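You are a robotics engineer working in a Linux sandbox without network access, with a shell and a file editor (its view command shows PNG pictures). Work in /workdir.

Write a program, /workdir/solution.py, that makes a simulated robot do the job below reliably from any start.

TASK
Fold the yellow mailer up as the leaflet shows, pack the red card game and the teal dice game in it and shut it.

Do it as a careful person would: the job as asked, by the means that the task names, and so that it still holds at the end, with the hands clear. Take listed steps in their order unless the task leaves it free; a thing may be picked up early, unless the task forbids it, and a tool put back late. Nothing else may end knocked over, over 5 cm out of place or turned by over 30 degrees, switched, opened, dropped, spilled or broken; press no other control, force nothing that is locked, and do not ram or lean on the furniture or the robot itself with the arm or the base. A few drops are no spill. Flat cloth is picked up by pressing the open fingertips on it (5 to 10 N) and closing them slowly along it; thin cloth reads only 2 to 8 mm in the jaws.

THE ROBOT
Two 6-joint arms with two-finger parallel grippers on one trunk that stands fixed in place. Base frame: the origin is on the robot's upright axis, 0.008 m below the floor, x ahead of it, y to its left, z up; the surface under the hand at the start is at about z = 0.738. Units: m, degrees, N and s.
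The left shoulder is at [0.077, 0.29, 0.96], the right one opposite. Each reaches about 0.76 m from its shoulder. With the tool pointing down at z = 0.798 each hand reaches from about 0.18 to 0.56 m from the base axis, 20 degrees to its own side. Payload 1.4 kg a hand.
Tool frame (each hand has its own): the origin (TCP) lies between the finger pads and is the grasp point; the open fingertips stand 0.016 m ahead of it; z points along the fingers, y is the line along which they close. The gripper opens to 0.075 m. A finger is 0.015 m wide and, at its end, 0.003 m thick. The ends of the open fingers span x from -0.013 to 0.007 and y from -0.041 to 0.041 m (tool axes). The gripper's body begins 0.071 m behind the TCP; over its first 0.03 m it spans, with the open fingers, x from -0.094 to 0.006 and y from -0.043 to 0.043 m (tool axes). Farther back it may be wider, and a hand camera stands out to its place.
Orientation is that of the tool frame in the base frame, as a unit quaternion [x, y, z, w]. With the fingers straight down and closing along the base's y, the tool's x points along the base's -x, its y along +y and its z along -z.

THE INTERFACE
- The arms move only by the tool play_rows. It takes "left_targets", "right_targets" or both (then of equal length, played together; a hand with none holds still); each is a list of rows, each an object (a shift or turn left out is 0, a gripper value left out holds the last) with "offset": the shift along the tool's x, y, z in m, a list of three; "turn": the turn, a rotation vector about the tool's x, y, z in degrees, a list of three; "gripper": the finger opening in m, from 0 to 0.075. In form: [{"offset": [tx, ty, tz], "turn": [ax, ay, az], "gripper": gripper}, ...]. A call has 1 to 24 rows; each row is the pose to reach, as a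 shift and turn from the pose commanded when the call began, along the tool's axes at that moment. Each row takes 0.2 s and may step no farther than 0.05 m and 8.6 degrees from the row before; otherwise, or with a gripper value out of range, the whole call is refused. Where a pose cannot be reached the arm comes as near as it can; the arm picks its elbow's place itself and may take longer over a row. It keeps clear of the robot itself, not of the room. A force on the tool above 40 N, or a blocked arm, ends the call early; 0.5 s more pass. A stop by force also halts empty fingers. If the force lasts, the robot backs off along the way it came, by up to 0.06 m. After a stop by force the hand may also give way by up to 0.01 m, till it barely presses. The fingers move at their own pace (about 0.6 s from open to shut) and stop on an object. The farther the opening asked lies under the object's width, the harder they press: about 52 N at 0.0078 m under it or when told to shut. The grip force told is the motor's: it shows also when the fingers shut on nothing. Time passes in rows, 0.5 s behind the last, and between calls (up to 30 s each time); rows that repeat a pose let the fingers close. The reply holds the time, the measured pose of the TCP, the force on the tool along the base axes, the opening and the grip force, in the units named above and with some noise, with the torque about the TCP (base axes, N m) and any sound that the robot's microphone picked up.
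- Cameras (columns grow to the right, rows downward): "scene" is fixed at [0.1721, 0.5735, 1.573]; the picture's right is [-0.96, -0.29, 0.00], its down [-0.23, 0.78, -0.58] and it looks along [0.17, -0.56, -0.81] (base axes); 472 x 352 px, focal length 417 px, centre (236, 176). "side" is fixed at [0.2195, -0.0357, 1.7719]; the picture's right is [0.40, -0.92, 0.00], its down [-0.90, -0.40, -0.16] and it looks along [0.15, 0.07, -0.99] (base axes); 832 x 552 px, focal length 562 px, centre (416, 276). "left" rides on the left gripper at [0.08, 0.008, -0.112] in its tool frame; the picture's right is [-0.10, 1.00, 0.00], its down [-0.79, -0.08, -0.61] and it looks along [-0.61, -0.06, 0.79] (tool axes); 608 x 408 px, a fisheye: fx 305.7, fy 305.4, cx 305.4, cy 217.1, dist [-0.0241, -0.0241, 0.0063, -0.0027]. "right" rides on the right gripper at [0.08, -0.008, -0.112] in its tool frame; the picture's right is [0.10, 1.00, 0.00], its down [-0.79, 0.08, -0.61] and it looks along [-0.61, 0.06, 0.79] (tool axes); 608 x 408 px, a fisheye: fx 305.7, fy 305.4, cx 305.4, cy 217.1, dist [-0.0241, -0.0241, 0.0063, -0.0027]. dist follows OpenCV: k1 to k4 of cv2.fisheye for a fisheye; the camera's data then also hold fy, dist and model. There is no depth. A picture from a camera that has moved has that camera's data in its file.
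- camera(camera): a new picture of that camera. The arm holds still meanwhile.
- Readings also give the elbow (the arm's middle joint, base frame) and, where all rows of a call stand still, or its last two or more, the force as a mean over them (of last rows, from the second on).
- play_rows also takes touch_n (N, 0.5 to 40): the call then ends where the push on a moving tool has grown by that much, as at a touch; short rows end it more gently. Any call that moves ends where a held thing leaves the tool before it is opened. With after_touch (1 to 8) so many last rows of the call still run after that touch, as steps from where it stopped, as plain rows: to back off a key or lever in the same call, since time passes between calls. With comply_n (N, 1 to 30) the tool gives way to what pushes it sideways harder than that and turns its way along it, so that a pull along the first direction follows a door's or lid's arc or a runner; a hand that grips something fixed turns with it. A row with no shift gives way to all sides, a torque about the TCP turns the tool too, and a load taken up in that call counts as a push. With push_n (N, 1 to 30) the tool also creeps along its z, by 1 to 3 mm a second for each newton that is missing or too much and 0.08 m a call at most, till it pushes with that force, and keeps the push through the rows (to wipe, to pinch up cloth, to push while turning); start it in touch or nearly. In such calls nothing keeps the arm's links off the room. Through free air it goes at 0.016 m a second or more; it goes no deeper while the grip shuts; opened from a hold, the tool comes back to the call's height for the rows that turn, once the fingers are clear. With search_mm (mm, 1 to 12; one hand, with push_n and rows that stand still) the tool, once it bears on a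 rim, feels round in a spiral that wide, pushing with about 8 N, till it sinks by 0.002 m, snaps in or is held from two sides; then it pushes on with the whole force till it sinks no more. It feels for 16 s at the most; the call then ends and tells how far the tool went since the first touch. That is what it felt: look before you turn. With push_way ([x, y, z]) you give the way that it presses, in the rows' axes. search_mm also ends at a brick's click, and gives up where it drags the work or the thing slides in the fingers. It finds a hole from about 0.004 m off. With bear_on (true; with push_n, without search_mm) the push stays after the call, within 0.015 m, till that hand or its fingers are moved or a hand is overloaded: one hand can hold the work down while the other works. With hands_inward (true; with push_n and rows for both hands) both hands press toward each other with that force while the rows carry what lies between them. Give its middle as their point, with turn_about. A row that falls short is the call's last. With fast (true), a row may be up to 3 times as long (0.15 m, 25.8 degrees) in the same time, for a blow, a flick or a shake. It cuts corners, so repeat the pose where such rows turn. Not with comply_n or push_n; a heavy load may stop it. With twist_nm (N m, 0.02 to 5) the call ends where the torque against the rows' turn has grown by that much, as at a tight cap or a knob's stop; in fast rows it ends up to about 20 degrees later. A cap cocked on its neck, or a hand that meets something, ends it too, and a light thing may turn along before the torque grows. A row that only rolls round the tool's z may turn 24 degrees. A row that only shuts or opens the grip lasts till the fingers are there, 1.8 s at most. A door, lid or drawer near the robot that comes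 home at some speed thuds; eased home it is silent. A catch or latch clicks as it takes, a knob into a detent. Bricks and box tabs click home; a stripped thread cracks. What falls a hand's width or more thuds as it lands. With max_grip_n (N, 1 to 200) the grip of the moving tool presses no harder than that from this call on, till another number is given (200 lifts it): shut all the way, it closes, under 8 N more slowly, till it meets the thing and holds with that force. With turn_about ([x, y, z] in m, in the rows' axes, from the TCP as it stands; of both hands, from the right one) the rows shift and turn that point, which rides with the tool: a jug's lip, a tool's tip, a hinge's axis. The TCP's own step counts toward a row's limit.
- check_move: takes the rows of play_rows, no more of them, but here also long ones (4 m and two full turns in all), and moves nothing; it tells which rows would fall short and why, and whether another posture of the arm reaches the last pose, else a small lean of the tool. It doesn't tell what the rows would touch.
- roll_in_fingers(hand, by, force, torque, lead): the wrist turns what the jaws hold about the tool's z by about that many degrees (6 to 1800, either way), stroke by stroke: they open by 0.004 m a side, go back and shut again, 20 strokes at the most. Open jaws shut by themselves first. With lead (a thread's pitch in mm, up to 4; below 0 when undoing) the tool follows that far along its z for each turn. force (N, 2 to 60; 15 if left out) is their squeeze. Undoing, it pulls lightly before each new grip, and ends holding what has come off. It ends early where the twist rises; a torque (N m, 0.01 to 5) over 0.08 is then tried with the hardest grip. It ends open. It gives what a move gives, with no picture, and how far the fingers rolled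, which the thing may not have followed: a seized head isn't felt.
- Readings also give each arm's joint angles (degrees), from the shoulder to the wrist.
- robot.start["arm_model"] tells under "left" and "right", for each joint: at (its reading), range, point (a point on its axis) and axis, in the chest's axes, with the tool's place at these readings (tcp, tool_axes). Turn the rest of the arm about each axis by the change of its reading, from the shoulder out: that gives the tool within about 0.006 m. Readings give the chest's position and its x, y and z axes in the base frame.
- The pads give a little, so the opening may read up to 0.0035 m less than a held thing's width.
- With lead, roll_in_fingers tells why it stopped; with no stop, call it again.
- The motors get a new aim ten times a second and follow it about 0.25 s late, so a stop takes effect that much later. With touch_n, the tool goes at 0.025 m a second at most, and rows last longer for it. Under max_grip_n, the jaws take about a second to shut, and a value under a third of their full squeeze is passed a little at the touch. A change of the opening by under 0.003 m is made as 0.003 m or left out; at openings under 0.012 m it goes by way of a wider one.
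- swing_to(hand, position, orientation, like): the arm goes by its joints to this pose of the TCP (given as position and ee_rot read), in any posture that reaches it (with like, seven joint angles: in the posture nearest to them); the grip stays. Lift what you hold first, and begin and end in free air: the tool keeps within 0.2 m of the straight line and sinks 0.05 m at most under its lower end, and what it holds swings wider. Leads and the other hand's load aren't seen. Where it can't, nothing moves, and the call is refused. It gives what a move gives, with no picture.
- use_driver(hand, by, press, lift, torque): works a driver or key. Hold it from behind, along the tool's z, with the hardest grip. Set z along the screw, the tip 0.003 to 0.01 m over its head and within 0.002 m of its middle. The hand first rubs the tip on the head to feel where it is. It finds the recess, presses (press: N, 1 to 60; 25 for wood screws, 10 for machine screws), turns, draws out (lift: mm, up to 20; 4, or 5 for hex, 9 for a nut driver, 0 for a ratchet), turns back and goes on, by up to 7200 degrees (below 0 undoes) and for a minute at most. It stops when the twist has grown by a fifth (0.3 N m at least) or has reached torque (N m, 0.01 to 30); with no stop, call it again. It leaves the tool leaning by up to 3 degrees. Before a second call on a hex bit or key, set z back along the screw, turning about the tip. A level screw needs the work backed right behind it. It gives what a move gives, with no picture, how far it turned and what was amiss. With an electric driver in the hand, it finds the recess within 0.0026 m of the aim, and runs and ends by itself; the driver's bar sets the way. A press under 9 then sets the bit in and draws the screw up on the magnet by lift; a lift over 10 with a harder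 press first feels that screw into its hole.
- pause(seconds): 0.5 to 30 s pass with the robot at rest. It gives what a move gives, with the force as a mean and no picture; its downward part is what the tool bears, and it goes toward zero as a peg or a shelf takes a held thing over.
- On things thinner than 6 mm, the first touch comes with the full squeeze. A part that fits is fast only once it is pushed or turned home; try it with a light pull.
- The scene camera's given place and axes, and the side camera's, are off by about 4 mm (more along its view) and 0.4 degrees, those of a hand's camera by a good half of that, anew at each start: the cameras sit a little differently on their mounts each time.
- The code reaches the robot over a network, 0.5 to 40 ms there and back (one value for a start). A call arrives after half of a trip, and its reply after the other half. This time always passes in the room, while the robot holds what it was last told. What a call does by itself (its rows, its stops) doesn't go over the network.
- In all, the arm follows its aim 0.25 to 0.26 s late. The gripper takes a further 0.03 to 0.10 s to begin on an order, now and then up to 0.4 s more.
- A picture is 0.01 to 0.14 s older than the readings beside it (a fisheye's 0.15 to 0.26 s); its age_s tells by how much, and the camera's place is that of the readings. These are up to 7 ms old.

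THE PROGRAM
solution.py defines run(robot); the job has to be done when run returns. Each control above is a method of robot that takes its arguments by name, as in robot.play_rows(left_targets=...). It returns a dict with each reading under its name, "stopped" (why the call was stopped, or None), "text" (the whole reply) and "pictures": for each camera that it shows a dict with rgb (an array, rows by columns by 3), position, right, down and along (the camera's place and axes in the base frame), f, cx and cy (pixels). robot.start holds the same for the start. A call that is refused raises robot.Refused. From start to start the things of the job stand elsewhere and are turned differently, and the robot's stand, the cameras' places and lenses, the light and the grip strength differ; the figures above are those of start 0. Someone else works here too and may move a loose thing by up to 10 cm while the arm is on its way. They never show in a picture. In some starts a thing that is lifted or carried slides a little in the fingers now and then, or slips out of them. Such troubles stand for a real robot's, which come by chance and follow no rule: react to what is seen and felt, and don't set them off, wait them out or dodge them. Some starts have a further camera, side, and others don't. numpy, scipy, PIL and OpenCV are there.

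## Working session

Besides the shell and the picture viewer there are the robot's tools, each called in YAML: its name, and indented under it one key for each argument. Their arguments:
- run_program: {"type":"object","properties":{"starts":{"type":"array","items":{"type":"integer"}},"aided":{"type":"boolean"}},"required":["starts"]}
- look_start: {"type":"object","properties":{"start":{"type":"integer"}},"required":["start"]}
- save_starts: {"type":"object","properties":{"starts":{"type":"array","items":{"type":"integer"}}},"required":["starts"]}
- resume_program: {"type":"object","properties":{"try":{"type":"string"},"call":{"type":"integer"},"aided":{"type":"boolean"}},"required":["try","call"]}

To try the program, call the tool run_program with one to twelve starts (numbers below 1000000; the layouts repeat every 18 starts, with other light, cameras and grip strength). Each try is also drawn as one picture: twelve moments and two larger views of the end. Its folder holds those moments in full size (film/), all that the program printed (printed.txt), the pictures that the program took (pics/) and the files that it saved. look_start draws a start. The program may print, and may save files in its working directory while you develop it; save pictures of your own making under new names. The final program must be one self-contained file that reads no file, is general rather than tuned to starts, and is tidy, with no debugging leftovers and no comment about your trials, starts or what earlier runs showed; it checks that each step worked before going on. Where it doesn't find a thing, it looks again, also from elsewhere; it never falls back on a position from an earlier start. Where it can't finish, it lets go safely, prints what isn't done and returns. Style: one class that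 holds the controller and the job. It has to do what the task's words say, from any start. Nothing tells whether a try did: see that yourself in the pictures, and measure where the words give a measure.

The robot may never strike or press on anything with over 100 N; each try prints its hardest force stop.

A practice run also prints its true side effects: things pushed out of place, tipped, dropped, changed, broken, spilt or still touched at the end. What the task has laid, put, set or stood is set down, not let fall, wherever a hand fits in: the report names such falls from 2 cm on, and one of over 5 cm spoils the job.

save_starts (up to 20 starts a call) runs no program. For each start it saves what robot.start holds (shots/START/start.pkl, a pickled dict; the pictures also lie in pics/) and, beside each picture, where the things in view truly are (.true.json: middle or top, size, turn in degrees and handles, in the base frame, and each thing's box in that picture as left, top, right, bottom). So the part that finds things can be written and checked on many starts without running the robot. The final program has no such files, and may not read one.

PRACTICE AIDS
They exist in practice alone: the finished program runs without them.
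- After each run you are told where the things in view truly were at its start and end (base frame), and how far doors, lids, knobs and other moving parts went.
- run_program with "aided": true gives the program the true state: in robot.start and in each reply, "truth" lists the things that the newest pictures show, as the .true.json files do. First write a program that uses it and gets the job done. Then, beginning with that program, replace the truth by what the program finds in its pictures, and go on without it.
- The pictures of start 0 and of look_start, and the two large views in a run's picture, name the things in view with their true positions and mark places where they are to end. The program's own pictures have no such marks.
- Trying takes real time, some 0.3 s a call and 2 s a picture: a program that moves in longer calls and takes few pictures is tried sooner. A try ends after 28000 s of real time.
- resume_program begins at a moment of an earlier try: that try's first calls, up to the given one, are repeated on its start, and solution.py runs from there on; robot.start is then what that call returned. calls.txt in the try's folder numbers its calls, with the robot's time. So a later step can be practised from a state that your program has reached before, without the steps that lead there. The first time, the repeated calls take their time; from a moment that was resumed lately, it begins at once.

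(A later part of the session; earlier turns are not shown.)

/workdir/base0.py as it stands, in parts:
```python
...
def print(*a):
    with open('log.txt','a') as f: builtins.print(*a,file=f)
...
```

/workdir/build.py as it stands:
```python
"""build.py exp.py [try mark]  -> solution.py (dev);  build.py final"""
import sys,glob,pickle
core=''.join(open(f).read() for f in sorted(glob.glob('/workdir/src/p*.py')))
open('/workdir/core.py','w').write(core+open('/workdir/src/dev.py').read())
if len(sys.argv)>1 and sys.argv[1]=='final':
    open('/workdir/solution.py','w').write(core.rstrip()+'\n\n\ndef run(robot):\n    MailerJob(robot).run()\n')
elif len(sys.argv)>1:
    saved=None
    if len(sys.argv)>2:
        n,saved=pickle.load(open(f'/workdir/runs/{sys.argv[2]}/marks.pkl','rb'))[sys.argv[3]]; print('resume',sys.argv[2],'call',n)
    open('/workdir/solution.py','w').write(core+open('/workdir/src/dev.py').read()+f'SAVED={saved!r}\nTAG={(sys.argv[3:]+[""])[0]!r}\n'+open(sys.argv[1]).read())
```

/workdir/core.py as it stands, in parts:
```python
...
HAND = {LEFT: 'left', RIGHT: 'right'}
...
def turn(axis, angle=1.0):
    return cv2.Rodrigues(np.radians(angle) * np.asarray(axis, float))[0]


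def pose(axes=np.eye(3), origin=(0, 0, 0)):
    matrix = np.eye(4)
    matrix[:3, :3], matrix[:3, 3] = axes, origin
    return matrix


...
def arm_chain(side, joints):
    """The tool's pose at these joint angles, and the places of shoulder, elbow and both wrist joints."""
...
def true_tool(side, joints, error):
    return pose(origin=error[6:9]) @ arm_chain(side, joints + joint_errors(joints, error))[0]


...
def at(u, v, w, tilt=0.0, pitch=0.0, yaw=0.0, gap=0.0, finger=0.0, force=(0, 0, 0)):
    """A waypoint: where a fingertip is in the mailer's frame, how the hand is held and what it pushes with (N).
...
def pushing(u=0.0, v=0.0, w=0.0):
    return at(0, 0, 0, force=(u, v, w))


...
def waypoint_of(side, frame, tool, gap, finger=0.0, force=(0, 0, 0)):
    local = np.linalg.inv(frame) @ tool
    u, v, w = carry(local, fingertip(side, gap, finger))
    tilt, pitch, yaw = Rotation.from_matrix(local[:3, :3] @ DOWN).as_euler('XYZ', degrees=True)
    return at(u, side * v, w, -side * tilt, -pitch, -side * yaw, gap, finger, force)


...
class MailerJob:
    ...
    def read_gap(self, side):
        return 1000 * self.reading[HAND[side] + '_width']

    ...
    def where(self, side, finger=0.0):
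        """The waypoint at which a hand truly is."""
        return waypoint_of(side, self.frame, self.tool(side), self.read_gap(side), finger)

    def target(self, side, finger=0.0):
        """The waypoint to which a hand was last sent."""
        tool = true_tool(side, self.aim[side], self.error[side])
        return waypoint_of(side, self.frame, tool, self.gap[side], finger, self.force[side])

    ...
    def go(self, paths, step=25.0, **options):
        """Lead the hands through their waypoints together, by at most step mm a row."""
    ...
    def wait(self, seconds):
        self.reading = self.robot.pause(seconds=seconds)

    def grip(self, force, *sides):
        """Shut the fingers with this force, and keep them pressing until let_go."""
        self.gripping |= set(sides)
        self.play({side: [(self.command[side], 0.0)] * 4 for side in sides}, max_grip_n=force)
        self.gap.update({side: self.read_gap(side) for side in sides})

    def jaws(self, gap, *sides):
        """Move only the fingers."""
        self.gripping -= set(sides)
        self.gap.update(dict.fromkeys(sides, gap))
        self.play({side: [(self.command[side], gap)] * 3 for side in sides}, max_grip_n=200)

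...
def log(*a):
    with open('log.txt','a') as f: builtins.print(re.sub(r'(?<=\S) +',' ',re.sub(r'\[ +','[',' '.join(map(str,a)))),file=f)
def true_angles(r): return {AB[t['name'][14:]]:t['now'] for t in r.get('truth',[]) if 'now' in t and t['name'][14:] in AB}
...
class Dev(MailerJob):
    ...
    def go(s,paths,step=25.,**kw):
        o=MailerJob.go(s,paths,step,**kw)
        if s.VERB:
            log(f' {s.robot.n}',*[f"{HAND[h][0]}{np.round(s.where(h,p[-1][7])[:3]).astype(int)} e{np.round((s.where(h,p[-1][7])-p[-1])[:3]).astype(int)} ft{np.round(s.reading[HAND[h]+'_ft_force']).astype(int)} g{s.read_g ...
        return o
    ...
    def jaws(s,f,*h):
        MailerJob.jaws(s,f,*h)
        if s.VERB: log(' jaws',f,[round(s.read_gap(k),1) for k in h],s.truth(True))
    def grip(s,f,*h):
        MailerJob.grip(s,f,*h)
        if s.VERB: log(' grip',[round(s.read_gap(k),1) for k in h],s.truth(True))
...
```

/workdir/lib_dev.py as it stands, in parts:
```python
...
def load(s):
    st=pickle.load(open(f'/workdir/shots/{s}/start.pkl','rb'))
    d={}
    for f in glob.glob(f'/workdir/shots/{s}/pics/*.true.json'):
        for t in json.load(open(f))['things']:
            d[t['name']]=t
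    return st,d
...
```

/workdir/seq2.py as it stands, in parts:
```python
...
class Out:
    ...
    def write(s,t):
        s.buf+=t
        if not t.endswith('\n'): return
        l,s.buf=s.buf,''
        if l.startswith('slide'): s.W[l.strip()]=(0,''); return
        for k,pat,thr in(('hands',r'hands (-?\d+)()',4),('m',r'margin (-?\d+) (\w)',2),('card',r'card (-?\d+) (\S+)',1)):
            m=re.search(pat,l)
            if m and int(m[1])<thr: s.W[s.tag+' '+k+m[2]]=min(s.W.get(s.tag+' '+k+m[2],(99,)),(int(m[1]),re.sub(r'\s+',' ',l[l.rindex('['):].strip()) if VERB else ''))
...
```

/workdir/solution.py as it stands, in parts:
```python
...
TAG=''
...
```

```bash
cd /workdir && python tr.py 094_start36 338 386 0 -1 | cut -c1-170; cat rs2.py | head -30; grep -n "at\[" runs/094_start51/log.txt | cut -c1-120
```

```text
Ro90 [382.2  20.9 735.2   1.8]
338 r -8 98 67 32 23 -1 e -4 5 -4 F 0 -4 -3 g31 M=374 20 739 2 0
339 r -8 92 61 30 24 0 e -4 3 -5 F 0 -4 -5 g31 Rt=53
340 r -11 83 55 30 25 0 e -7 -3 -7 F 0 -3 -6 g31 Rt=68 Ri=41
344 r -9 82 55 30 25 0 e -5 -2 -4 F 0 -3 -7 g23 Rt=79 Ro=88 lid=-28 M=376 24 739 2 0
344 r -9 82 55 30 25 0 e -5 -2 -4 F 0 -3 -7 g23
345 r -8 80 50 23 25 0 e -4 -4 0 F 0 -3 -7 g22 Rt=94 Ro=90
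346 r -8 79 42 14 25 1 e -4 -5 0 F 0 -3 -7 g22 Rt=99 Ri=49
347 r -8 78 31 7 25 0 e -4 -5 -3 F 0 -3 -6 g24 Ri=57
348 r -7 75 26 2 25 1 e -3 -5 1 F 0 -3 -3 g28 Ri=55
350 r -5 80 24 1 25 1 e 2 -10 5 F 0 0 0 g28 Ri=58
351 r -5 81 25 2 24 0 e 2 -9 6 F 0 0 0 g20 Ri=74 Rt=89
352 r -5 81 25 2 24 0 e 2 -9 6 F 0 0 0 g20 Ri=76
353 r -6 88 22 1 24 0 e 1 -2 16 F 0 8 -13 g10 Ri=108 Rt=70
354 r -6 84 25 2 24 0 e 1 -6 15 F 0 0 0 g10
355 r -5 82 26 2 25 0 e 3 -8 7 F 0 0 0 g16
356 r -5 85 26 1 25 0 e 2 -5 7 F 0 0 0 g9
357 r -5 84 26 1 25 0 e 2 -6 7 F 0 0 0 g11
358 r -5 87 8 1 24 0 e 2 -3 2 F 0 8 -13 g12
359 r -7 83 9 1 24 0 e 0 -6 -1 F 0 0 0 g11
360 r -8 85 20 1 24 0 e 0 -5 1 F 0 0 0 g16
361 r -8 85 20 1 24 0 e -1 -5 1 F 0 0 0 g8
362 r -8 84 20 1 24 0 e 0 -6 1 F 0 0 0 g10
363 r -7 86 8 1 24 0 e 0 -4 2 F 0 8 -13 g11
364 r -9 84 8 1 23 0 e -1 -6 -2 F 0 0 0 g10
365 r -8 86 18 1 24 0 e -1 -4 -1 F 0 0 0 g16
366 r -8 85 18 1 24 0 e -1 -5 -1 F 0 0 0 g9
367 r -8 85 19 1 23 0 e -1 -5 0 F 0 0 0 g11
368 r -8 87 8 1 24 0 e -1 -3 2 F 0 8 -13 g12
369 r -7 84 10 1 24 0 e 0 -6 0 F 0 0 0 g11
370 r -7 85 20 1 24 0 e 0 -5 1 F 0 0 0 g16
371 r -7 86 20 1 24 0 e 0 -4 1 F 0 0 0 g30
372 r -40 149 111 15 20 0 e 0 -1 1 F 0 0 0 g30
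374 r -2 158 212 29 4 83 e 0 -1 1 F 0 0 0 g75 Lw=11 tuck=0 Li=18 M=377 22 739 2 0
378 r -11 112 63 72 8 0 e 1 2 2 F 0 0 0 g20
379 r -13 109 61 72 8 0 e -1 -1 -1 F 0 0 0 g20
380 r -12 110 61 72 8 0 e 0 0 -1 F 0 0 0 g20
381 r -10 89 55 72 9 0 e 2 -1 0 F 0 0 -12 g21 M=377 24 739 2 0
382 r -11 89 55 72 9 0 e 1 -1 0 F 0 0 -17 g22
383 r -12 89 55 72 9 0 e 0 -1 0 F 0 0 -22 g22
384 r -13 89 53 72 8 -1 e -1 0 -2 F 0 0 -27 g22
385 r -13 89 52 72 8 -1 e -1 -1 -2 F 0 0 -32 g23
386 r -14 99 76 72 8 0 e -2 -1 -3 F 0 0 0 g20
from core import *
import glob,sys
I=lambda x:' '.join('%d'%round(v) for v in np.atleast_1d(x))
for r in sorted(sum([glob.glob(f'runs/{p}*') for p in sys.argv[1:]],[])):
    M=pickle.load(open(f'{r}/marks.pkl','rb')); T=pickle.load(open(f'{r}/trace.pkl','rb'))
    for k in M:
        if k[1:4]!='o90': continue
        h=1 if k[0]=='L' else -1
        rows=[t for t in T if t['tag']==k and t['h']==h and 5<t['gap']<14 and t['truth'].get(('outer',h),90)>80 and t['force'][2]>-14]
        print(r[5:].replace('start',''),k[0],'|'.join('%s%.1f %d'%('s'*int(t['force'][1]>5),t['gap'],round(t['truth'].get(('top',h),0))) for t in rows[:12]))
2:38 at[297 -169 0]d[2 1 0]
5:94 at[371 -96 -6]d[-21 -21 0]
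6:108 at[386 -83 -6]d[-6 -8 0]
11:191 at[372 -73 -7]d[7 -3 -1]
14:262 Li=5 at[371 -63 -9]d[1 6 -1]
17:313 at[370 -63 -8]d[5 7 -2]
18:327 at[369 -64 -8]d[4 6 -2]
19:341 at[369 -65 -7]d[4 5 -2]
27:483 at[381 -18 -7]d[16 -18 -7]
28:500 at[379 -7 -6]d[14 -7 -6]
29:519 at[375 -6 -4]d[10 -6 -4]
35:653 at[375 -3 -6]d[-1 3 -1]
37:683 at[376 -4 -6]d[0 -1 0]
39:713 Lw=90 at[370 0 -6]d[-6 5 0]
40:738 Rw=87 at[363 -2 -6]d[-7 -2 0]
```

```bash
cd /workdir && cat > sd.py <<'E'
from core import *
import sys
run,a,b,h=sys.argv[1],int(sys.argv[2]),int(sys.argv[3]),int(sys.argv[4])
T=pickle.load(open(f'runs/{run}/trace.pkl','rb')); M=pickle.load(open(f'runs/{sys.argv[5] if sys.argv[5:] else run}/marks.pkl','rb'))
d=pickle.loads(zlib.decompress(base64.b64decode(list(M.values())[-1][1]))); A={}
for t in T:
    A.update(t['truth'])
    if t['h']==h and a<=t['n']<=b:
        m=A['M']; F=pose(turn(Z,m[3]),[m[0],m[1],d['state'][2]]); w=waypoint_of(h,F,true_tool(h,t['q'],d['error'][h]),t['gap'])
        g=lambda k:t['truth'].get(k,np.nan)
        o,tp,i=g(('outer',h)),g(('top',h)),g(('inner',h)); c=np.radians(np.cumsum([o,tp,i])); L=np.array([59,6.5,59])
        print(t['n'],np.round(w[:6],1),'g%.1f'%t['gap'],'F',t['force'][1:],'o%.1f t%.1f i%.1f'%(o,tp,i),'tab %.1f %.1f'%(93.5+L@np.cos(c),1.5+L@np.sin(c)),'f%.0f b%.0f fe%.1f be%.1f'%(g('front'),g('back'),g(('front ear',h)),g(('back ear',h))),'tilt',m[4])
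E
python sd.py 094_start36 347 386 -1 | sed -E 's/ +/ /g'; echo; python sd.py 094_start36 496 510 1 | sed -E 's/ +/ /g'; python rs2.py 094 091
```

```text
347 [-2.6 80.6 30.6 7.1 25.1 0.2] g23.5 F [-3. -6.2] o90.3 t98.9 i57.3 tab 63.2 5.4 f87 b87 fe89.9 be89.9 tilt 0.0
348 [-1.2 77.5 26. 2. 25.4 0.6] g28.5 F [-3. -3.2] o90.3 t98.8 i54.6 tab 60.6 6.6 f87 b87 fe89.8 be89.8 tilt 0.0
350 [ 1. 83.7 24.1 1.3 25. 0.4] g28.3 F [0. 0.] o90.3 t99.0 i58.3 tab 64.3 4.9 f87 b87 fe89.8 be89.8 tilt 0.0
351 [ 0.9 84.8 24.3 2.2 24. 0. ] g20.2 F [0. 0.] o89.4 t89.3 i74.0 tab 70.1 4.3 f87 b87 fe89.5 be89.5 tilt 0.0
352 [ 0.8 85. 24.3 2.2 23.9 -0.1] g20.0 F [0. 0.] o89.4 t87.8 i76.1 tab 70.7 4.3 f87 b87 fe89.5 be89.5 tilt 0.0
353 [-5.1 97.8 16.6 -0.2 22.8 -0.4] g9.9 F [ 7.5 -13. ] o89.8 t69.7 i108.5 tab 85.6 3.8 f87 b87 fe89.6 be89.6 tilt 0.0
354 [-0.3 87.5 24.2 1.5 24.1 0. ] g9.9 F [0. 0.] o89.8 t69.6 i108.8 tab 85.8 3.8 f87 b87 fe89.6 be89.6 tilt 0.0
355 [ 1.1 86.3 25.4 1.6 24.7 0.2] g15.9 F [0. 0.] o89.8 t69.5 i108.8 tab 85.7 3.8 f87 b87 fe89.6 be89.6 tilt 0.0
356 [ 0.9 88.4 25.2 1. 24.7 0. ] g8.7 F [0. 0.] o89.9 t70.4 i109.7 tab 87.5 3.7 f87 b87 fe89.6 be89.6 tilt 0.0
357 [ 0.6 88. 25.2 1. 24.6 0. ] g10.8 F [0. 0.] o89.9 t69.4 i109.2 tab 86.0 3.8 f87 b87 fe89.6 be89.6 tilt 0.0
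358 [-4.7 97. 3.4 -0.1 23. -0.5] g11.5 F [ 7.5 -13. ] o89.9 t69.4 i109.3 tab 86.1 3.8 f87 b87 fe89.6 be89.6 tilt 0.0
359 [-1.2 87.3 8.9 1.2 23.7 -0.2] g10.8 F [0. 0.] o89.9 t69.4 i109.3 tab 86.1 3.8 f87 b87 fe89.6 be89.6 tilt 0.0
360 [-1.7 88.5 19.7 0.8 23.6 -0.1] g15.9 F [0. 0.] o89.9 t69.4 i109.3 tab 86.1 3.8 f87 b87 fe89.6 be89.6 tilt 0.0
361 [-1.7 87.5 19.6 0.8 23.6 -0.1] g8.5 F [0. 0.] o89.9 t70.4 i109.7 tab 87.5 3.7 f87 b87 fe89.6 be89.6 tilt 0.0
362 [-1.6 87.2 19.6 0.9 23.6 -0.1] g10.1 F [0. 0.] o89.9 t69.4 i109.2 tab 86.0 3.8 f87 b87 fe89.6 be89.6 tilt 0.0
363 [-6. 95.8 3.2 -0.2 22.7 -0.4] g10.6 F [ 7.5 -13. ] o89.9 t69.3 i109.5 tab 86.2 3.8 f87 b87 fe89.6 be89.6 tilt 0.0
364 [-2.5 87.1 8.2 1.2 23.5 -0.2] g10.3 F [0. 0.] o89.9 t69.3 i109.6 tab 86.3 3.8 f87 b87 fe89.6 be89.6 tilt 0.0
365 [-2.4 88.8 17.8 0.6 23.7 -0.3] g16.3 F [0. 0.] o89.9 t69.3 i109.5 tab 86.2 3.8 f87 b87 fe89.6 be89.6 tilt 0.0
366 [-2.3 87.9 18.1 0.9 23.7 -0.1] g9.2 F [0. 0.] o89.9 t70.5 i109.6 tab 87.5 3.7 f87 b87 fe89.6 be89.6 tilt 0.0
367 [-2.2 88.1 18.6 0.8 23.4 -0.1] g11.0 F [0. 0.] o89.9 t69.4 i109.3 tab 86.1 3.8 f87 b87 fe89.6 be89.6 tilt 0.0
368 [-6.8 96.7 3.2 -0.2 22.6 -0.3] g11.7 F [ 7.5 -13. ] o89.9 t69.3 i109.4 tab 86.1 3.8 f87 b87 fe89.6 be89.6 tilt 0.0
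369 [-1.4 87.1 9.6 1.1 23.6 -0.2] g11.0 F [0. 0.] o89.9 t69.3 i109.4 tab 86.1 3.8 f87 b87 fe89.6 be89.6 tilt 0.0
370 [-0.7 88. 19.8 0.9 23.7 -0.1] g16.1 F [0. 0.] o89.9 t69.3 i109.4 tab 86.1 3.8 f87 b87 fe89.6 be89.6 tilt 0.0
371 [-0.8 88.4 20.3 0.7 23.7 -0.3] g30.1 F [0. 0.] o89.9 t69.3 i109.4 tab 86.1 3.8 f87 b87 fe89.6 be89.6 tilt 0.0
372 [-34.5 151.4 111.2 14.8 20.4 0.1] g30.1 F [0. 0.] o89.9 t69.4 i109.3 tab 86.1 3.8 f87 b87 fe89.6 be89.6 tilt 0.0
374 [ 3.1 159.3 212.5 28.6 4.1 82.5] g75.0 F [0. 0.] o89.9 t69.4 i109.2 tab 86.0 3.8 f87 bnan fe89.6 be89.6 tilt 0.0
378 [ -6.6 112.9 63.1 72.2 8.3 0.2] g20.0 F [0. 0.] o89.9 t69.4 i109.2 tab 86.0 3.8 f87 b87 fe89.6 be89.6 tilt 0.0
379 [ -8.5 109.9 60.8 71.8 8.2 -0.3] g20.0 F [0. 0.] o89.9 t69.4 i109.2 tab 86.0 3.8 f87 b87 fe89.6 be89.6 tilt 0.0
380 [ -7. 111.1 61.1 72. 8.5 0. ] g20.0 F [0. 0.] o89.9 t69.4 i109.2 tab 86.0 3.8 f87 b87 fe89.6 be89.6 tilt 0.0
381 [-5.7 92.9 50.9 71.3 9.1 -0.1] g21.4 F [ 0. -12.] o89.8 t69.7 i108.9 tab 86.0 3.8 f87 b87 fe89.6 be89.6 tilt 0.0
382 [-7.2 93.1 49.1 71. 9. -0.7] g21.9 F [ 0. -17.] o89.9 t69.8 i108.8 tab 86.0 3.8 f87 b87 fe89.6 be89.6 tilt 0.0
383 [-7.9 93.7 47.6 70.8 9.3 -1.2] g22.1 F [ 0. -22.] o89.8 t69.9 i108.7 tab 86.0 3.8 f87 b87 fe89.6 be89.6 tilt 0.0
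384 [-9.4 94.1 44. 70.6 9.1 -2.1] g22.5 F [ 0. -27.] o89.8 t70.0 i108.5 tab 85.9 3.8 f87 b87 fe89.6 be89.6 tilt 0.0
385 [-9.7 94.3 42.1 70.3 9.1 -2.4] g23.0 F [ 0. -32.] o89.8 t70.0 i108.4 tab 85.8 3.8 f87 b87 fe89.6 be89.6 tilt 0.0
386 [ -9.2 102.3 76.5 72. 8.2 -0.3] g20.0 F [0. 0.] o89.8 t69.7 i108.8 tab 85.9 3.8 f87 b87 fe89.6 be89.6 tilt 0.0

496 [ 1. 75.6 26.6 1.5 25.3 1. ] g28.8 F [-3. -2.9] o90.2 t98.4 i55.2 tab 60.8 6.6 f87 b86 fe89.8 be89.8 tilt 0.0
498 [ 3.6 81.5 24.9 1.7 24.6 1. ] g28.1 F [0. 0.] o90.2 t98.8 i58.0 tab 63.8 5.2 f87 b86 fe89.8 be89.8 tilt 0.0
499 [ 3.5 83.4 24.8 2.3 24.3 0.6] g20.0 F [0. 0.] o89.9 t86.0 i78.1 tab 70.9 4.3 f87 b86 fe89.6 be89.6 tilt 0.0
500 [ 3.5 83.5 24.8 2.2 24.2 0.5] g19.3 F [0. 0.] o90.0 t83.9 i81.1 tab 71.8 4.2 f87 b86 fe89.6 be89.6 tilt 0.0
504 [-0.6 94.5 4.7 -0.8 23.3 -0.7] g10.3 F [ 7.5 -13. ] o89.9 t69.3 i109.5 tab 86.2 3.8 f87 b86 fe89.6 be89.6 tilt 0.0
504 [-0.6 94.5 4.7 -0.8 23.3 -0.7] g10.3 F [ 7.5 -13. ] o89.9 t69.3 i109.5 tab 86.2 3.8 f87 b86 fe89.6 be89.6 tilt 0.0
505 [ 1.9 85.7 8.6 0.7 23.9 -0.6] g10.3 F [0. 0.] o89.9 t69.3 i109.6 tab 86.3 3.8 f87 b86 fe89.6 be89.6 tilt 0.0
506 [-0.2 87.2 19. 0. 23.6 -0.7] g16.3 F [0. 0.] o89.9 t69.3 i109.6 tab 86.3 3.8 f87 b86 fe89.6 be89.6 tilt 0.0
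507 [-0.1 86.3 19.2 0.3 23.8 -0.5] g9.0 F [0. 0.] o89.9 t70.7 i109.4 tab 87.5 3.7 f87 b86 fe89.6 be89.6 tilt 0.0
508 [-0.9 86.2 18.9 0.3 23.5 -0.6] g11.0 F [0. 0.] o89.9 t69.4 i109.2 tab 86.0 3.8 f87 b86 fe89.6 be89.6 tilt 0.0
509 [-4.2 95.2 4.4 -0.9 22.5 -0.7] g11.7 F [ 7.5 -13. ] o89.9 t69.4 i109.3 tab 86.1 3.8 f87 b86 fe89.6 be89.6 tilt 0.0
510 [-1.7 85.4 9.7 0.1 23.2 -0.6] g11.0 F [0. 0.] o89.9 t69.4 i109.3 tab 86.1 3.8 f87 b86 fe89.6 be89.6 tilt 0.0
091_39 L s10.0 84|9.6 84|9.6 84
091_39 R s11.8 71|11.5 69|8.9 71|11.1 69|s11.8 69|11.1 69|8.9 74|9.6 77|s10.0 82|9.6 82
091_41 L 8.7 72|8.7 72|9.9 79|s10.3 81|9.9 81
091_41 R s10.6 69|10.3 69|9.1 70|10.6 69|s11.4 69|10.6 69|8.7 74|9.1 77|s10.6 81|9.5 81
091_43 L 8.6 70|10.0 69|s10.0 80|s10.0 80|9.6 80|9.6 80|9.2 80|10.4 80|s10.8 81|10.4 81
091_43 R 9.0 70|8.6 69|s8.6 69|8.6 69|8.8 69|13.2 70|s11.0 70|10.8 69|8.8 70|12.4 69|s10.6 80|9.0 81
091_44 R 10.0 69|s10.4 69|10.4 69|8.9 70|11.1 69|s11.8 69|11.1 69|8.9 70|12.6 74|s8.5 77|8.5 77|9.2 78
091_44 L s8.5 79|s8.5 79|8.5 79|9.2 81|10.4 81|s10.7 84|10.4 84
091_45 R 8.9 73|9.6 79|s10.0 82|9.6 82
091_45 L 8.9 75|8.9 75|9.6 78|s10.0 81|9.6 81
091_46 L 9.0 71|8.7 70|s10.8 69|9.0 70|9.2 70|11.0 69|s11.7 74|11.0 76|8.7 77|9.7 78|s9.9 80|9.4 80
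091_46 R 8.7 75|8.7 75|9.7 79|s10.3 81|9.7 81
094_28 L s13.6 73|12.7 70|8.7 70|12.8 70|s9.6 82|9.5 82
094_28 R 10.1 82|10.1 82|s10.9 83|10.1 83
094_36 R s9.9 70|9.9 70|8.7 70|10.8 69|s11.5 69|10.8 69|8.5 70|10.1 69|s10.6 69|10.3 69|9.2 70|11.0 69
094_36 L s10.3 69|s10.3 69|10.3 69|9.0 71|11.0 69|s11.7 69|11.0 69|8.5 70|10.1 69|s9.9 81|9.4 81|9.4 81
094_51 L 9.0 69|9.0 69|12.9 69|s10.1 81|9.7 81
094_51 R 8.7 74|9.7 80|s10.1 81|9.7 81
```

```bash
cd /workdir; cat > b2.py <<'E'
"""b2.py exp.py run call [k=v..]"""
import sys,glob
from core import *
exp,run,n=sys.argv[1],sys.argv[2],int(sys.argv[3])
M=pickle.load(open(f'runs/{run}/marks.pkl','rb')); T=pickle.load(open(f'runs/{run}/trace.pkl','rb'))
tag=[k for k in M if M[k][0]<=n][-1]; d=pickle.loads(zlib.decompress(base64.b64decode(M[tag][1]))); d['n']=n
for h in HAND:
    t=[t for t in T if t['h']==h and t['n']<=n][-1]; sh=(t['head']+1)/2
    d['command'][h]=arm_chain(h,t['rows'][-1])[0]; d['aim'][h]=t['aim']; d['force'][h]=t['force']; d['heading'][h]=t['head']; d['gap'][h]=t['gap']*(t['gap']>1)
    d['strain'][h]=t['rows'][-1]-t['aim']-(1-sh)*d['lag'][h][0]-sh*d['lag'][h][1]
saved=base64.b64encode(zlib.compress(pickle.dumps(d)))
open('solution.py','w').write(open('core.py').read()+f'SAVED={saved!r}\nTAG={tag!r}\n'+'\n'.join(sys.argv[4:])+'\n'+open(exp).read())
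E
cat > e17.py <<'E'
def tabs(j,h,tag):
    A=true_angles(j.robot.last); o,t,i=[A.get((k,h),np.nan) for k in('outer','top','inner')]; c=np.radians(np.cumsum([o,t,i])); L=np.array([59,6.5,59])
    log(tag,j.where(h)[:6],'g%.1f o%.1f t%.1f i%.1f tab %.2f'%(j.read_gap(h),o,t,i,93.5+L@np.cos(c)),j.clicks)
def experiment(j):
    h=1 if TAG[0]=='L' else -1; j.pin=j.target(-h); j.clicks=0
    for tilt in (0,-3,-6):
        p=at(-8,88,21,tilt,24,0,16)
        j.go({h:[p],-h:[j.pin]},step=6)
        for f in (5,7.5,10):
            j.go({h:[p+pushing(v=f)],-h:[j.pin+pushing(v=f*.7)]},step=6); tabs(j,h,f'{tilt} {f}')
    for d in (3,6,9,12):
        j.go({h:[p+at(0,0,-d/2,force=(0,10,-d))]},step=6); tabs(j,h,f'down {d}')
E
python build.py; python b2.py e17.py 094_start36 360
```

```text
(no output)
```

resume_program:
  try: "094_start36"
  call: 360
  aided: true

```text
start 36: the program ran to its end; ended at 568 s after 16 calls; force stops 0; side effects: mailer is still touched; mailer right inner is still touched; picture: runs/095_start36/film.png
truly, at the start (base frame, m): yellow mailer middle [0.271, -0.002, 0.739], turned -89.0 degrees; red card game middle [0.365, 0.346, 0.749], turned 164.0 degrees; yellow mailer inside top [0.275, -0.002, 0.741], turned -89.0 degrees; teal dice game middle [0.354, -0.275, 0.75], turned -86.0 degrees; yellow mailer right outer wall middle [0.273, -0.125, 0.739], turned to 0.0 degrees (shut 90.0, open 0.0); yellow mailer right wall top middle [0.274, -0.158, 0.739], turned to 0.0 degrees (shut 90.0, open 0.0); yellow mailer right back ear middle [0.365, -0.119, 0.739], turned to 0.0 degrees (shut 90.0, open 0.0); yellow mailer right inner wall middle [0.274, -0.191, 0.739], turned to 0.0 degrees (shut 90.0, open 0.0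); yellow mailer left outer wall middle [0.268, 0.121, 0.739], turned to 0.0 degrees (shut 90.0, open 0.0); yellow mailer left wall top middle [0.268, 0.153, 0.739], turned to 0.0 degrees (shut 90.0, open 0.0); yellow mailer right front ear middle [0.181, -0.123, 0.739], turned to -0.0 degrees (shut 90.0, open 0.0); yellow mailer back wall middle [0.364, -0.001, 0.739], turned to -0.0 degrees (shut 90.0, open 0.0); yellow mailer left back ear middle [0.361, 0.118, 0.739], turned to 0.0 degrees (shut 90.0, open 0.0); yellow mailer left inner wall middle [0.267, 0.186, 0.739], turned to 0.0 degrees (shut 90.0, open 0.0); yellow mailer right lid wing middle [0.46, -0.103, 0.739], turned to 0.0 degrees (shut 90.0, open 0.0); yellow mailer front wall middle [0.177, -0.004, 0.739], turned to 0.0 degrees (shut 90.0, open 0.0)
truly, at the end (base frame, m): yellow mailer middle [0.376, 0.024, 0.739], turned -88.0 degrees; red card game middle [0.365, 0.346, 0.749], turned 164.0 degrees; yellow mailer inside top [0.38, 0.024, 0.741], turned -88.0 degrees; teal dice game middle [0.354, -0.275, 0.75], turned -86.0 degrees; yellow mailer right outer wall middle [0.38, -0.07, 0.769], turned to 89.7 degrees (shut 90.0, open 0.0); yellow mailer right front ear middle [0.343, -0.068, 0.769], turned to 89.6 degrees (shut 90.0, open 0.0); yellow mailer right inner wall middle [0.38, -0.062, 0.771], turned to 107.3 degrees (shut 90.0, open 0.0); yellow mailer right wall top middle [0.38, -0.067, 0.799], turned to 69.7 degrees (shut 90.0, open 0.0); yellow mailer right back ear middle [0.417, -0.065, 0.769], turned to 89.6 degrees (shut 90.0, open 0.0); yellow mailer back wall middle [0.442, 0.026, 0.769], turned to 86.9 degrees (shut 90.0, open 0.0); yellow mailer front wall middle [0.311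, 0.021, 0.768], turned to 87.2 degrees (shut 90.0, open 0.0); yellow mailer left outer wall middle [0.372, 0.146, 0.739], turned to 0.1 degrees (shut 90.0, open 0.0); yellow mailer left back ear middle [0.455, 0.139, 0.766], turned to -37.7 degrees (shut 90.0, open 0.0); yellow mailer lid middle [0.476, 0.027, 0.852], turned to -27.8 degrees (shut 90.0, open 0.0); yellow mailer left wall top middle [0.371, 0.179, 0.739], turned to -1.0 degrees (shut 90.0, open 0.0); yellow mailer left front ear middle [0.297, 0.138, 0.767], turned to -19.7 degrees (shut 90.0, open 0.0)
truly, parts that move: yellow mailer right outer wall turns from 90 (shut) to 0 (open) degrees: 0 at the start, -0.3 to 90.5 on the way, 89.7 at the end; yellow mailer right wall top turns from 90 (shut) to 0 (open) degrees: 0 at the start, -0.7 to 99.1 on the way, 69.7 at the end; yellow mailer right back ear turns from 90 (shut) to 0 (open) degrees: 0 at the start, -76.5 to 168 on the way, 89.6 at the end; yellow mailer right inner wall turns from 90 (shut) to 0 (open) degrees: 0 at the start, 0 to 109.7 on the way, 107.3 at the end; yellow mailer left outer wall turns from 90 (shut) to 0 (open) degrees: 0 at the start, 0 to 0.2 on the way, 0.1 at the end; yellow mailer left wall top turns from 90 (shut) to 0 (open) degrees: 0 at the start, -1.6 to 0.2 on the way, -1 at the end; yellow mailer right front ear turns from 90 (shut) to 0 (open) degrees: -0 at the start, -43.3 to 163.8 on the way, 89.6 at the end; yellow mailer back wall turns from 90 (shut) to 0 (open) degrees: -0 at the start, -0 to 155.1 on the way, 86.9 at the end
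```

```bash
cd /workdir; cat runs/095*/log.txt | cut -c1-200
```

```text
0 5 [-7. 89.2 20.2 0.1 23.6 -0.1] g16.1 o89.9 t69.4 i109.3 tab 86.08 0
0 7.5 [-6.8 89.1 20.1 -0.1 23.6 -0.3] g16.3 o89.9 t69.4 i109.3 tab 86.08 0
0 10 [-5.9 88.7 20.2 0.2 23.9 -0.1] g16.8 o89.9 t69.4 i109.3 tab 86.08 0
-3 5 [-7.4 89.5 20.6 -2.8 23.6 0.1] g16.3 o89.9 t69.4 i109.3 tab 86.08 0
-3 7.5 [-6.8 89.4 20.5 -2.7 23.7 -0. ] g16.3 o89.9 t69.4 i109.4 tab 86.18 0
-3 10 [-6.1 88.9 20.7 -2.8 23.9 -0.1] g16.8 o89.9 t69.4 i109.4 tab 86.18 0
-6 5 [-6.8 85.8 20.5 -4.7 23.5 -0.3] g16.3 o89.5 t70.5 i104.3 tab 82.05 0
-6 7.5 [-6.3 85.4 20.6 -4.6 23.5 -0.2] g16.6 o89.5 t70.5 i104.4 tab 82.15 0
-6 10 [-5.5 85.7 21. -4.7 23.7 -0.4] g16.6 o89.6 t70.0 i105.6 tab 82.88 0
down 3 [-5.5 85.6 21.4 -4.7 23.8 -0.5] g16.6 o89.6 t69.8 i106.0 tab 83.10 0
down 6 [-5. 85.4 19.9 -4.7 23.8 -0.5] g16.6 o89.6 t69.8 i106.2 tab 83.30 0
down 9 [-7.4 86.5 13.7 -4.8 23.6 -1.2] g16.6 o89.6 t69.8 i106.3 tab 83.40 0
down 12 [-8.5 86.7 9. -5. 23.1 -1.2] g16.6 o89.7 t69.7 i107.3 tab 84.33 0
END t 568.0 calls 376 front=87 back=87 lid=-28 Lt=-1 Lfe=-20 Lbe=-38 Ro=90 Rt=70 Ri=107 Rfe=90 Rbe=90 M[376 24 739] 2 red[365 346 749] 164 teal[354 -275 750] -86
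```

```bash
cd /workdir && python - <<'E'
s=open('e17.py').read()
s=s[:s.index('    for tilt')]+'''    p=at(-8,89,26,0,24,0,16); j.go({h:[p]},step=6); tabs(j,h,'open')
    j.jaws(7.4,h); tabs(j,h,'pinch %.0f'%j.reading[HAND[h]+'_gripper_force']); p[6]=7.4
    j.wait(3); tabs(j,h,'wait')
    for d in (8,12,16,20,24,28):
        j.go({h:[p+at(0,0,-d/3,force=(0,4,-d))]},step=6); tabs(j,h,f'down {d} %.0f'%j.reading[HAND[h]+'_gripper_force'])
    j.go({h:[p+at(0,0,-14)]},step=6); j.jaws(16,h); tabs(j,h,'open')
'''
open('e17.py','w').write(s)
E
python b2.py e17.py 094_start36 360
```

```text
(no output)
```

resume_program:
  try: "094_start36"
  call: 360
  aided: true

```text
start 36: the program ran to its end; ended at 565 s after 9 calls; force stops 0; side effects: mailer is still touched; mailer right side is still touched; mailer right inner is still touched; picture: runs/096_start36/film.png
truly, at the start (base frame, m): yellow mailer middle [0.271, -0.002, 0.739], turned -89.0 degrees; red card game middle [0.365, 0.346, 0.749], turned 164.0 degrees; yellow mailer inside top [0.275, -0.002, 0.741], turned -89.0 degrees; teal dice game middle [0.354, -0.275, 0.75], turned -86.0 degrees; yellow mailer right outer wall middle [0.273, -0.125, 0.739], turned to 0.0 degrees (shut 90.0, open 0.0); yellow mailer right wall top middle [0.274, -0.158, 0.739], turned to 0.0 degrees (shut 90.0, open 0.0); yellow mailer right back ear middle [0.365, -0.119, 0.739], turned to 0.0 degrees (shut 90.0, open 0.0); yellow mailer right inner wall middle [0.274, -0.191, 0.739], turned to 0.0 degrees (shut 90.0, open 0.0); yellow mailer left outer wall middle [0.268, 0.121, 0.739], turned to 0.0 degrees (shut 90.0, open 0.0); yellow mailer left wall top middle [0.268, 0.153,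 0.739], turned to 0.0 degrees (shut 90.0, open 0.0); yellow mailer right front ear middle [0.181, -0.123, 0.739], turned to -0.0 degrees (shut 90.0, open 0.0); yellow mailer back wall middle [0.364, -0.001, 0.739], turned to -0.0 degrees (shut 90.0, open 0.0); yellow mailer left back ear middle [0.361, 0.118, 0.739], turned to 0.0 degrees (shut 90.0, open 0.0); yellow mailer left inner wall middle [0.267, 0.186, 0.739], turned to 0.0 degrees (shut 90.0, open 0.0); yellow mailer right lid wing middle [0.46, -0.103, 0.739], turned to 0.0 degrees (shut 90.0, open 0.0); yellow mailer front wall middle [0.177, -0.004, 0.739], turned to 0.0 degrees (shut 90.0, open 0.0)
truly, at the end (base frame, m): yellow mailer middle [0.376, 0.023, 0.739], turned -88.0 degrees; red card game middle [0.365, 0.346, 0.749], turned 164.0 degrees; yellow mailer inside top [0.38, 0.023, 0.741], turned -88.0 degrees; teal dice game middle [0.354, -0.275, 0.75], turned -86.0 degrees; yellow mailer right inner wall middle [0.38, -0.064, 0.771], turned to 106.1 degrees (shut 90.0, open 0.0); yellow mailer right outer wall middle [0.38, -0.07, 0.769], turned to 89.8 degrees (shut 90.0, open 0.0); yellow mailer right front ear middle [0.343, -0.068, 0.769], turned to 89.6 degrees (shut 90.0, open 0.0); yellow mailer right wall top middle [0.38, -0.067, 0.799], turned to 74.1 degrees (shut 90.0, open 0.0); yellow mailer back wall middle [0.442, 0.026, 0.769], turned to 86.9 degrees (shut 90.0, open 0.0); yellow mailer front wall middle [0.311, 0.02, 0.768], turned to 87.2 degrees (shut 90.0, open 0.0); yellow mailer left outer wall middle [0.372, 0.146, 0.739], turned to 0.1 degrees (shut 90.0, open 0.0); yellow mailer left back ear middle [0.455, 0.139, 0.766], turned to -37.7 degrees (shut 90.0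, open 0.0); yellow mailer lid middle [0.476, 0.027, 0.852], turned to -27.8 degrees (shut 90.0, open 0.0); yellow mailer left wall top middle [0.37, 0.179, 0.739], turned to -1.0 degrees (shut 90.0, open 0.0); yellow mailer left front ear middle [0.297, 0.137, 0.767], turned to -19.7 degrees (shut 90.0, open 0.0); yellow mailer right lid wing middle [0.48, -0.077, 0.853], turned to 0.0 degrees (shut 90.0, open 0.0)
truly, parts that move: yellow mailer right outer wall turns from 90 (shut) to 0 (open) degrees: 0 at the start, 0 to 90 on the way, 89.8 at the end; yellow mailer right wall top turns from 90 (shut) to 0 (open) degrees: 0 at the start, 0 to 74.1 on the way, 74.1 at the end; yellow mailer right back ear turns from 90 (shut) to 0 (open) degrees: 0 at the start, 0 to 0 on the way, 0 at the end; yellow mailer right inner wall turns from 90 (shut) to 0 (open) degrees: 0 at the start, 0 to 109.8 on the way, 106.1 at the end; yellow mailer left outer wall turns from 90 (shut) to 0 (open) degrees: 0 at the start, 0 to 0.1 on the way, 0.1 at the end; yellow mailer left wall top turns from 90 (shut) to 0 (open) degrees: 0 at the start, -1 to 0 on the way, -1 at the end; yellow mailer right front ear turns from 90 (shut) to 0 (open) degrees: -0 at the start, -0 to 89.6 on the way, 89.6 at the end; yellow mailer back wall turns from 90 (shut) to 0 (open) degrees: -0 at the start, -0 to 86.9 on the way, 86.9 at the end
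```

```bash
cd /workdir; cat runs/096*/log.txt | cut -c1-200
```

```text
open [-9.3 86.6 24.7 0.4 23.4 0.1] g15.9 o89.9 t69.4 i109.3 tab 86.08 0
pinch 28 [-9. 85.3 25. 0.7 23.5 0.1] g8.7 o90.0 t70.3 i109.8 tab 87.48 0
wait [-9. 85.4 25. 0.7 23.5 0.1] g8.7 o90.0 t70.3 i109.8 tab 87.48 0
down 8 29 [-6.5 86.7 25.7 0.6 23.8 -0.1] g8.7 o89.9 t70.4 i109.7 tab 87.48 0
down 12 29 [-8. 88.2 25.2 0.4 23.7 -0. ] g8.7 o89.9 t70.5 i109.6 tab 87.48 0
down 16 28 [-7.6 87.8 25.5 0.4 23.8 0.1] g8.7 o89.9 t70.6 i109.5 tab 87.48 0
down 20 28 [-8.2 88.9 22.3 0.1 23.5 0.1] g8.7 o89.9 t71.2 i109.0 tab 87.56 0
368 right hand out of reach, approache row 2 (row 2: the arm would meet the robot's body; short by 0.005 m and 1.0 degrees)
down 24 29 [-7.4 88.3 22.5 0.2 23.8 0.1] g8.7 o89.8 t73.5 i106.7 tab 87.48 0
369 right hand out of reach, approache row 1 (row 1: the arm would meet the robot's body; short by 0.009 m and 2.0 degrees)
EXC RuntimeError('a move ended early') ['experiment:1606', 'go:1539', 'go:432', 'play:1578', 'play:484']
END t 565.0 calls 369 front=87 back=87 lid=-28 Lt=-1 Lfe=-20 Lbe=-38 Ro=90 Rt=74 Ri=106 Rfe=90 M[376 23 739] 2 red[365 346 749] 164 teal[354 -275 750] -86
```

```bash
cd /workdir && python - <<'E'
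s=open('e17.py').read()
s=s[:s.index('    p=at(')]+'''    p=at(-8,89,26,0,24,0,16); j.go({h:[p]},step=6); tabs(j,h,'open')
    G=lambda:' %.0f'%j.reading[HAND[h]+'_gripper_force']
    j.grip(30,h); tabs(j,h,'pinch'+G()); p[6]=9
    j.grip(14,h); tabs(j,h,'ease'+G())
    for d in (4,8,11,14,17):
        j.go({h:[p+at(0,0,-d/2,force=(0,4,-d))]},step=6); tabs(j,h,f'down {d}'+G())
    j.go({h:[p+at(0,0,-14)]},step=6); j.jaws(16,h); tabs(j,h,'open')
'''
open('e17.py','w').write(s)
E
python b2.py e17.py 094_start36 360
```

```text
(no output)
```

resume_program:
  try: "094_start36"
  call: 360
  aided: true

```text
start 36: the program ran to its end; ended at 567 s after 10 calls; force stops 0; side effects: mailer is still touched; picture: runs/097_start36/film.png
truly, at the start (base frame, m): yellow mailer middle [0.271, -0.002, 0.739], turned -89.0 degrees; red card game middle [0.365, 0.346, 0.749], turned 164.0 degrees; yellow mailer inside top [0.275, -0.002, 0.741], turned -89.0 degrees; teal dice game middle [0.354, -0.275, 0.75], turned -86.0 degrees; yellow mailer right outer wall middle [0.273, -0.125, 0.739], turned to 0.0 degrees (shut 90.0, open 0.0); yellow mailer right wall top middle [0.274, -0.158, 0.739], turned to 0.0 degrees (shut 90.0, open 0.0); yellow mailer right back ear middle [0.365, -0.119, 0.739], turned to 0.0 degrees (shut 90.0, open 0.0); yellow mailer right inner wall middle [0.274, -0.191, 0.739], turned to 0.0 degrees (shut 90.0, open 0.0); yellow mailer left outer wall middle [0.268, 0.121, 0.739], turned to 0.0 degrees (shut 90.0, open 0.0); yellow mailer left wall top middle [0.268, 0.153, 0.739], turned to 0.0 degrees (shut 90.0, open 0.0); yellow mailer right front ear middle [0.181, -0.123, 0.739], turned to -0.0 degrees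 (shut 90.0, open 0.0); yellow mailer back wall middle [0.364, -0.001, 0.739], turned to -0.0 degrees (shut 90.0, open 0.0); yellow mailer left back ear middle [0.361, 0.118, 0.739], turned to 0.0 degrees (shut 90.0, open 0.0); yellow mailer left inner wall middle [0.267, 0.186, 0.739], turned to 0.0 degrees (shut 90.0, open 0.0); yellow mailer right lid wing middle [0.46, -0.103, 0.739], turned to 0.0 degrees (shut 90.0, open 0.0); yellow mailer front wall middle [0.177, -0.004, 0.739], turned to 0.0 degrees (shut 90.0, open 0.0)
truly, at the end (base frame, m): yellow mailer middle [0.376, 0.023, 0.739], turned -88.0 degrees; red card game middle [0.365, 0.346, 0.749], turned 164.0 degrees; yellow mailer inside top [0.38, 0.023, 0.741], turned -88.0 degrees; teal dice game middle [0.354, -0.275, 0.75], turned -86.0 degrees; yellow mailer right inner wall middle [0.38, -0.063, 0.771], turned to 109.1 degrees (shut 90.0, open 0.0); yellow mailer right outer wall middle [0.38, -0.07, 0.769], turned to 89.8 degrees (shut 90.0, open 0.0); yellow mailer right front ear middle [0.343, -0.068, 0.769], turned to 89.6 degrees (shut 90.0, open 0.0); yellow mailer right wall top middle [0.38, -0.067, 0.799], turned to 69.4 degrees (shut 90.0, open 0.0); yellow mailer back wall middle [0.442, 0.026, 0.769], turned to 86.9 degrees (shut 90.0, open 0.0); yellow mailer front wall middle [0.311, 0.021, 0.768], turned to 87.2 degrees (shut 90.0, open 0.0); yellow mailer left outer wall middle [0.372, 0.146, 0.739], turned to 0.1 degrees (shut 90.0, open 0.0); yellow mailer left back ear middle [0.455, 0.139, 0.766], turned to -37.7 degrees (shut 90.0, open 0.0); yellow mailer lid middle [0.476, 0.027, 0.852], turned to -27.8 degrees (shut 90.0, open 0.0); yellow mailer left wall top middle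 [0.371, 0.179, 0.739], turned to -1.0 degrees (shut 90.0, open 0.0); yellow mailer left front ear middle [0.297, 0.137, 0.767], turned to -19.7 degrees (shut 90.0, open 0.0); yellow mailer right lid wing middle [0.48, -0.077, 0.853], turned to 0.0 degrees (shut 90.0, open 0.0)
truly, parts that move: yellow mailer right outer wall turns from 90 (shut) to 0 (open) degrees: 0 at the start, 0 to 90 on the way, 89.8 at the end; yellow mailer right wall top turns from 90 (shut) to 0 (open) degrees: 0 at the start, 0 to 70.7 on the way, 69.4 at the end; yellow mailer right back ear turns from 90 (shut) to 0 (open) degrees: 0 at the start, 0 to 0 on the way, 0 at the end; yellow mailer right inner wall turns from 90 (shut) to 0 (open) degrees: 0 at the start, 0 to 109.7 on the way, 109.1 at the end; yellow mailer left outer wall turns from 90 (shut) to 0 (open) degrees: 0 at the start, 0 to 0.1 on the way, 0.1 at the end; yellow mailer left wall top turns from 90 (shut) to 0 (open) degrees: 0 at the start, -1 to 0 on the way, -1 at the end; yellow mailer right front ear turns from 90 (shut) to 0 (open) degrees: -0 at the start, -0 to 89.6 on the way, 89.6 at the end; yellow mailer back wall turns from 90 (shut) to 0 (open) degrees: -0 at the start, -0 to 86.9 on the way, 86.9 at the end
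```

```bash
cd /workdir; cat runs/097*/log.txt | cut -c1-200
```

```text
open [-9.3 86.6 24.7 0.4 23.4 0.1] g15.9 o89.9 t69.4 i109.3 tab 86.08 0
pinch 33 [-8.9 84.9 25.3 0.7 23.6 0.1] g8.7 o90.0 t70.3 i109.7 tab 87.38 0
ease 33 [-8.9 84.9 25.3 0.7 23.6 0.1] g8.7 o90.0 t70.3 i109.7 tab 87.38 0
down 4 33 [-6.5 86.4 25.5 0.6 23.8 -0.1] g8.7 o89.9 t70.4 i109.7 tab 87.48 0
down 8 34 [-6.6 86.7 26.1 0.6 23.8 -0.1] g8.7 o89.9 t70.4 i109.7 tab 87.48 0
down 11 33 [-6.7 86.8 25.9 0.6 23.9 0.1] g8.7 o89.9 t70.4 i109.6 tab 87.38 0
down 14 32 [-7.5 87.8 25.6 0.4 23.8 -0.1] g8.7 o89.9 t70.6 i109.5 tab 87.48 0
down 17 33 [-8.3 88.3 23.2 0.3 23.7 0.2] g8.7 o89.9 t70.7 i109.4 tab 87.47 0
open [-8.4 85.9 25.9 0.8 23.9 0.1] g15.6 o89.8 t69.4 i109.1 tab 85.88 0
END t 566.6 calls 370 front=87 back=87 lid=-28 Lt=-1 Lfe=-20 Lbe=-38 Ro=90 Rt=69 Ri=109 Rfe=90 M[376 23 739] 2 red[365 346 749] 164 teal[354 -275 750] -86
```

```bash
cd /workdir && python - <<'E'
s=open('e17.py').read()
s=s[:s.index('    p=at(')]+'''    G=lambda:' %.0f'%j.reading[HAND[h]+'_gripper_force']
    for f in FS:
        p=at(-6,89,22,0,24,0,16); j.go({h:[p]},step=6)
        j.grip(f,h); tabs(j,h,f'pinch {f}'+G()); p[6]=9
        for d in (8,15):
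            j.go({h:[p+at(0,0,-d/2,force=(2,4,-d))]},step=6); tabs(j,h,f'down {d}'+G())
        j.go({h:[p+at(0,0,-8)]},step=6); j.jaws(16,h); tabs(j,h,'open')
        if j.clicks: break
'''
open('e17.py','w').write(s)
E
python b2.py e17.py 094_start36 360 "FS=(5,7.5,10,13,16,19)"
```

```text
(no output)
```

resume_program:
  try: "094_start36"
  call: 360
  aided: true

```text
start 36: the program ran to its end; ended at 563 s after 6 calls; force stops 0; side effects: mailer is still touched; picture: runs/098_start36/film.png
truly, at the start (base frame, m): yellow mailer middle [0.271, -0.002, 0.739], turned -89.0 degrees; red card game middle [0.365, 0.346, 0.749], turned 164.0 degrees; yellow mailer inside top [0.275, -0.002, 0.741], turned -89.0 degrees; teal dice game middle [0.354, -0.275, 0.75], turned -86.0 degrees; yellow mailer right outer wall middle [0.273, -0.125, 0.739], turned to 0.0 degrees (shut 90.0, open 0.0); yellow mailer right wall top middle [0.274, -0.158, 0.739], turned to 0.0 degrees (shut 90.0, open 0.0); yellow mailer right back ear middle [0.365, -0.119, 0.739], turned to 0.0 degrees (shut 90.0, open 0.0); yellow mailer right inner wall middle [0.274, -0.191, 0.739], turned to 0.0 degrees (shut 90.0, open 0.0); yellow mailer left outer wall middle [0.268, 0.121, 0.739], turned to 0.0 degrees (shut 90.0, open 0.0); yellow mailer left wall top middle [0.268, 0.153, 0.739], turned to 0.0 degrees (shut 90.0, open 0.0); yellow mailer right front ear middle [0.181, -0.123, 0.739], turned to -0.0 degrees (shut 90.0, open 0.0); yellow mailer back wall middle [0.364, -0.001, 0.739], turned to -0.0 degrees (shut 90.0, open 0.0); yellow mailer left back ear middle [0.361, 0.118, 0.739], turned to 0.0 degrees (shut 90.0, open 0.0); yellow mailer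 left inner wall middle [0.267, 0.186, 0.739], turned to 0.0 degrees (shut 90.0, open 0.0); yellow mailer right lid wing middle [0.46, -0.103, 0.739], turned to 0.0 degrees (shut 90.0, open 0.0); yellow mailer front wall middle [0.177, -0.004, 0.739], turned to 0.0 degrees (shut 90.0, open 0.0)
truly, at the end (base frame, m): yellow mailer middle [0.376, 0.023, 0.739], turned -88.0 degrees; red card game middle [0.365, 0.346, 0.749], turned 164.0 degrees; yellow mailer inside top [0.38, 0.023, 0.741], turned -88.0 degrees; teal dice game middle [0.354, -0.275, 0.75], turned -86.0 degrees; yellow mailer right outer wall middle [0.38, -0.07, 0.769], turned to 89.6 degrees (shut 90.0, open 0.0); yellow mailer right inner wall middle [0.38, -0.063, 0.77], turned to 98.5 degrees (shut 90.0, open 0.0); yellow mailer right front ear middle [0.343, -0.068, 0.769], turned to 89.5 degrees (shut 90.0, open 0.0); yellow mailer right wall top middle [0.38, -0.067, 0.799], turned to 80.7 degrees (shut 90.0, open 0.0); yellow mailer back wall middle [0.442, 0.026, 0.769], turned to 87.4 degrees (shut 90.0, open 0.0); yellow mailer front wall middle [0.311, 0.021, 0.768], turned to 87.6 degrees (shut 90.0, open 0.0); yellow mailer left outer wall middle [0.372, 0.146, 0.739], turned to 0.1 degrees (shut 90.0, open 0.0); yellow mailer left back ear middle [0.455, 0.139, 0.767], turned to -37.7 degrees (shut 90.0, open 0.0); yellow mailer lid middle [0.475, 0.027, 0.852], turned to -27.8 degrees (shut 90.0, open 0.0); yellow mailer left wall top middle [0.371, 0.179, 0.739], turned to -1.0 degrees (shut 90.0, open 0.0); yellow mailer left front ear middle [0.297, 0.137, 0.767], turned to -19.7 degrees (shut 90.0, open 0.0); yellow mailer right lid wing middle [0.479, -0.077, 0.853], turned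 to 0.0 degrees (shut 90.0, open 0.0)
truly, parts that move: yellow mailer right outer wall turns from 90 (shut) to 0 (open) degrees: 0 at the start, 0 to 90 on the way, 89.6 at the end; yellow mailer right wall top turns from 90 (shut) to 0 (open) degrees: 0 at the start, 0 to 80.7 on the way, 80.7 at the end; yellow mailer right back ear turns from 90 (shut) to 0 (open) degrees: 0 at the start, 0 to 0 on the way, 0 at the end; yellow mailer right inner wall turns from 90 (shut) to 0 (open) degrees: 0 at the start, 0 to 109.7 on the way, 98.5 at the end; yellow mailer left outer wall turns from 90 (shut) to 0 (open) degrees: 0 at the start, 0 to 0.1 on the way, 0.1 at the end; yellow mailer left wall top turns from 90 (shut) to 0 (open) degrees: 0 at the start, -1 to 0 on the way, -1 at the end; yellow mailer right front ear turns from 90 (shut) to 0 (open) degrees: -0 at the start, -0 to 89.6 on the way, 89.5 at the end; yellow mailer back wall turns from 90 (shut) to 0 (open) degrees: -0 at the start, -0 to 87.4 on the way, 87.4 at the end
```

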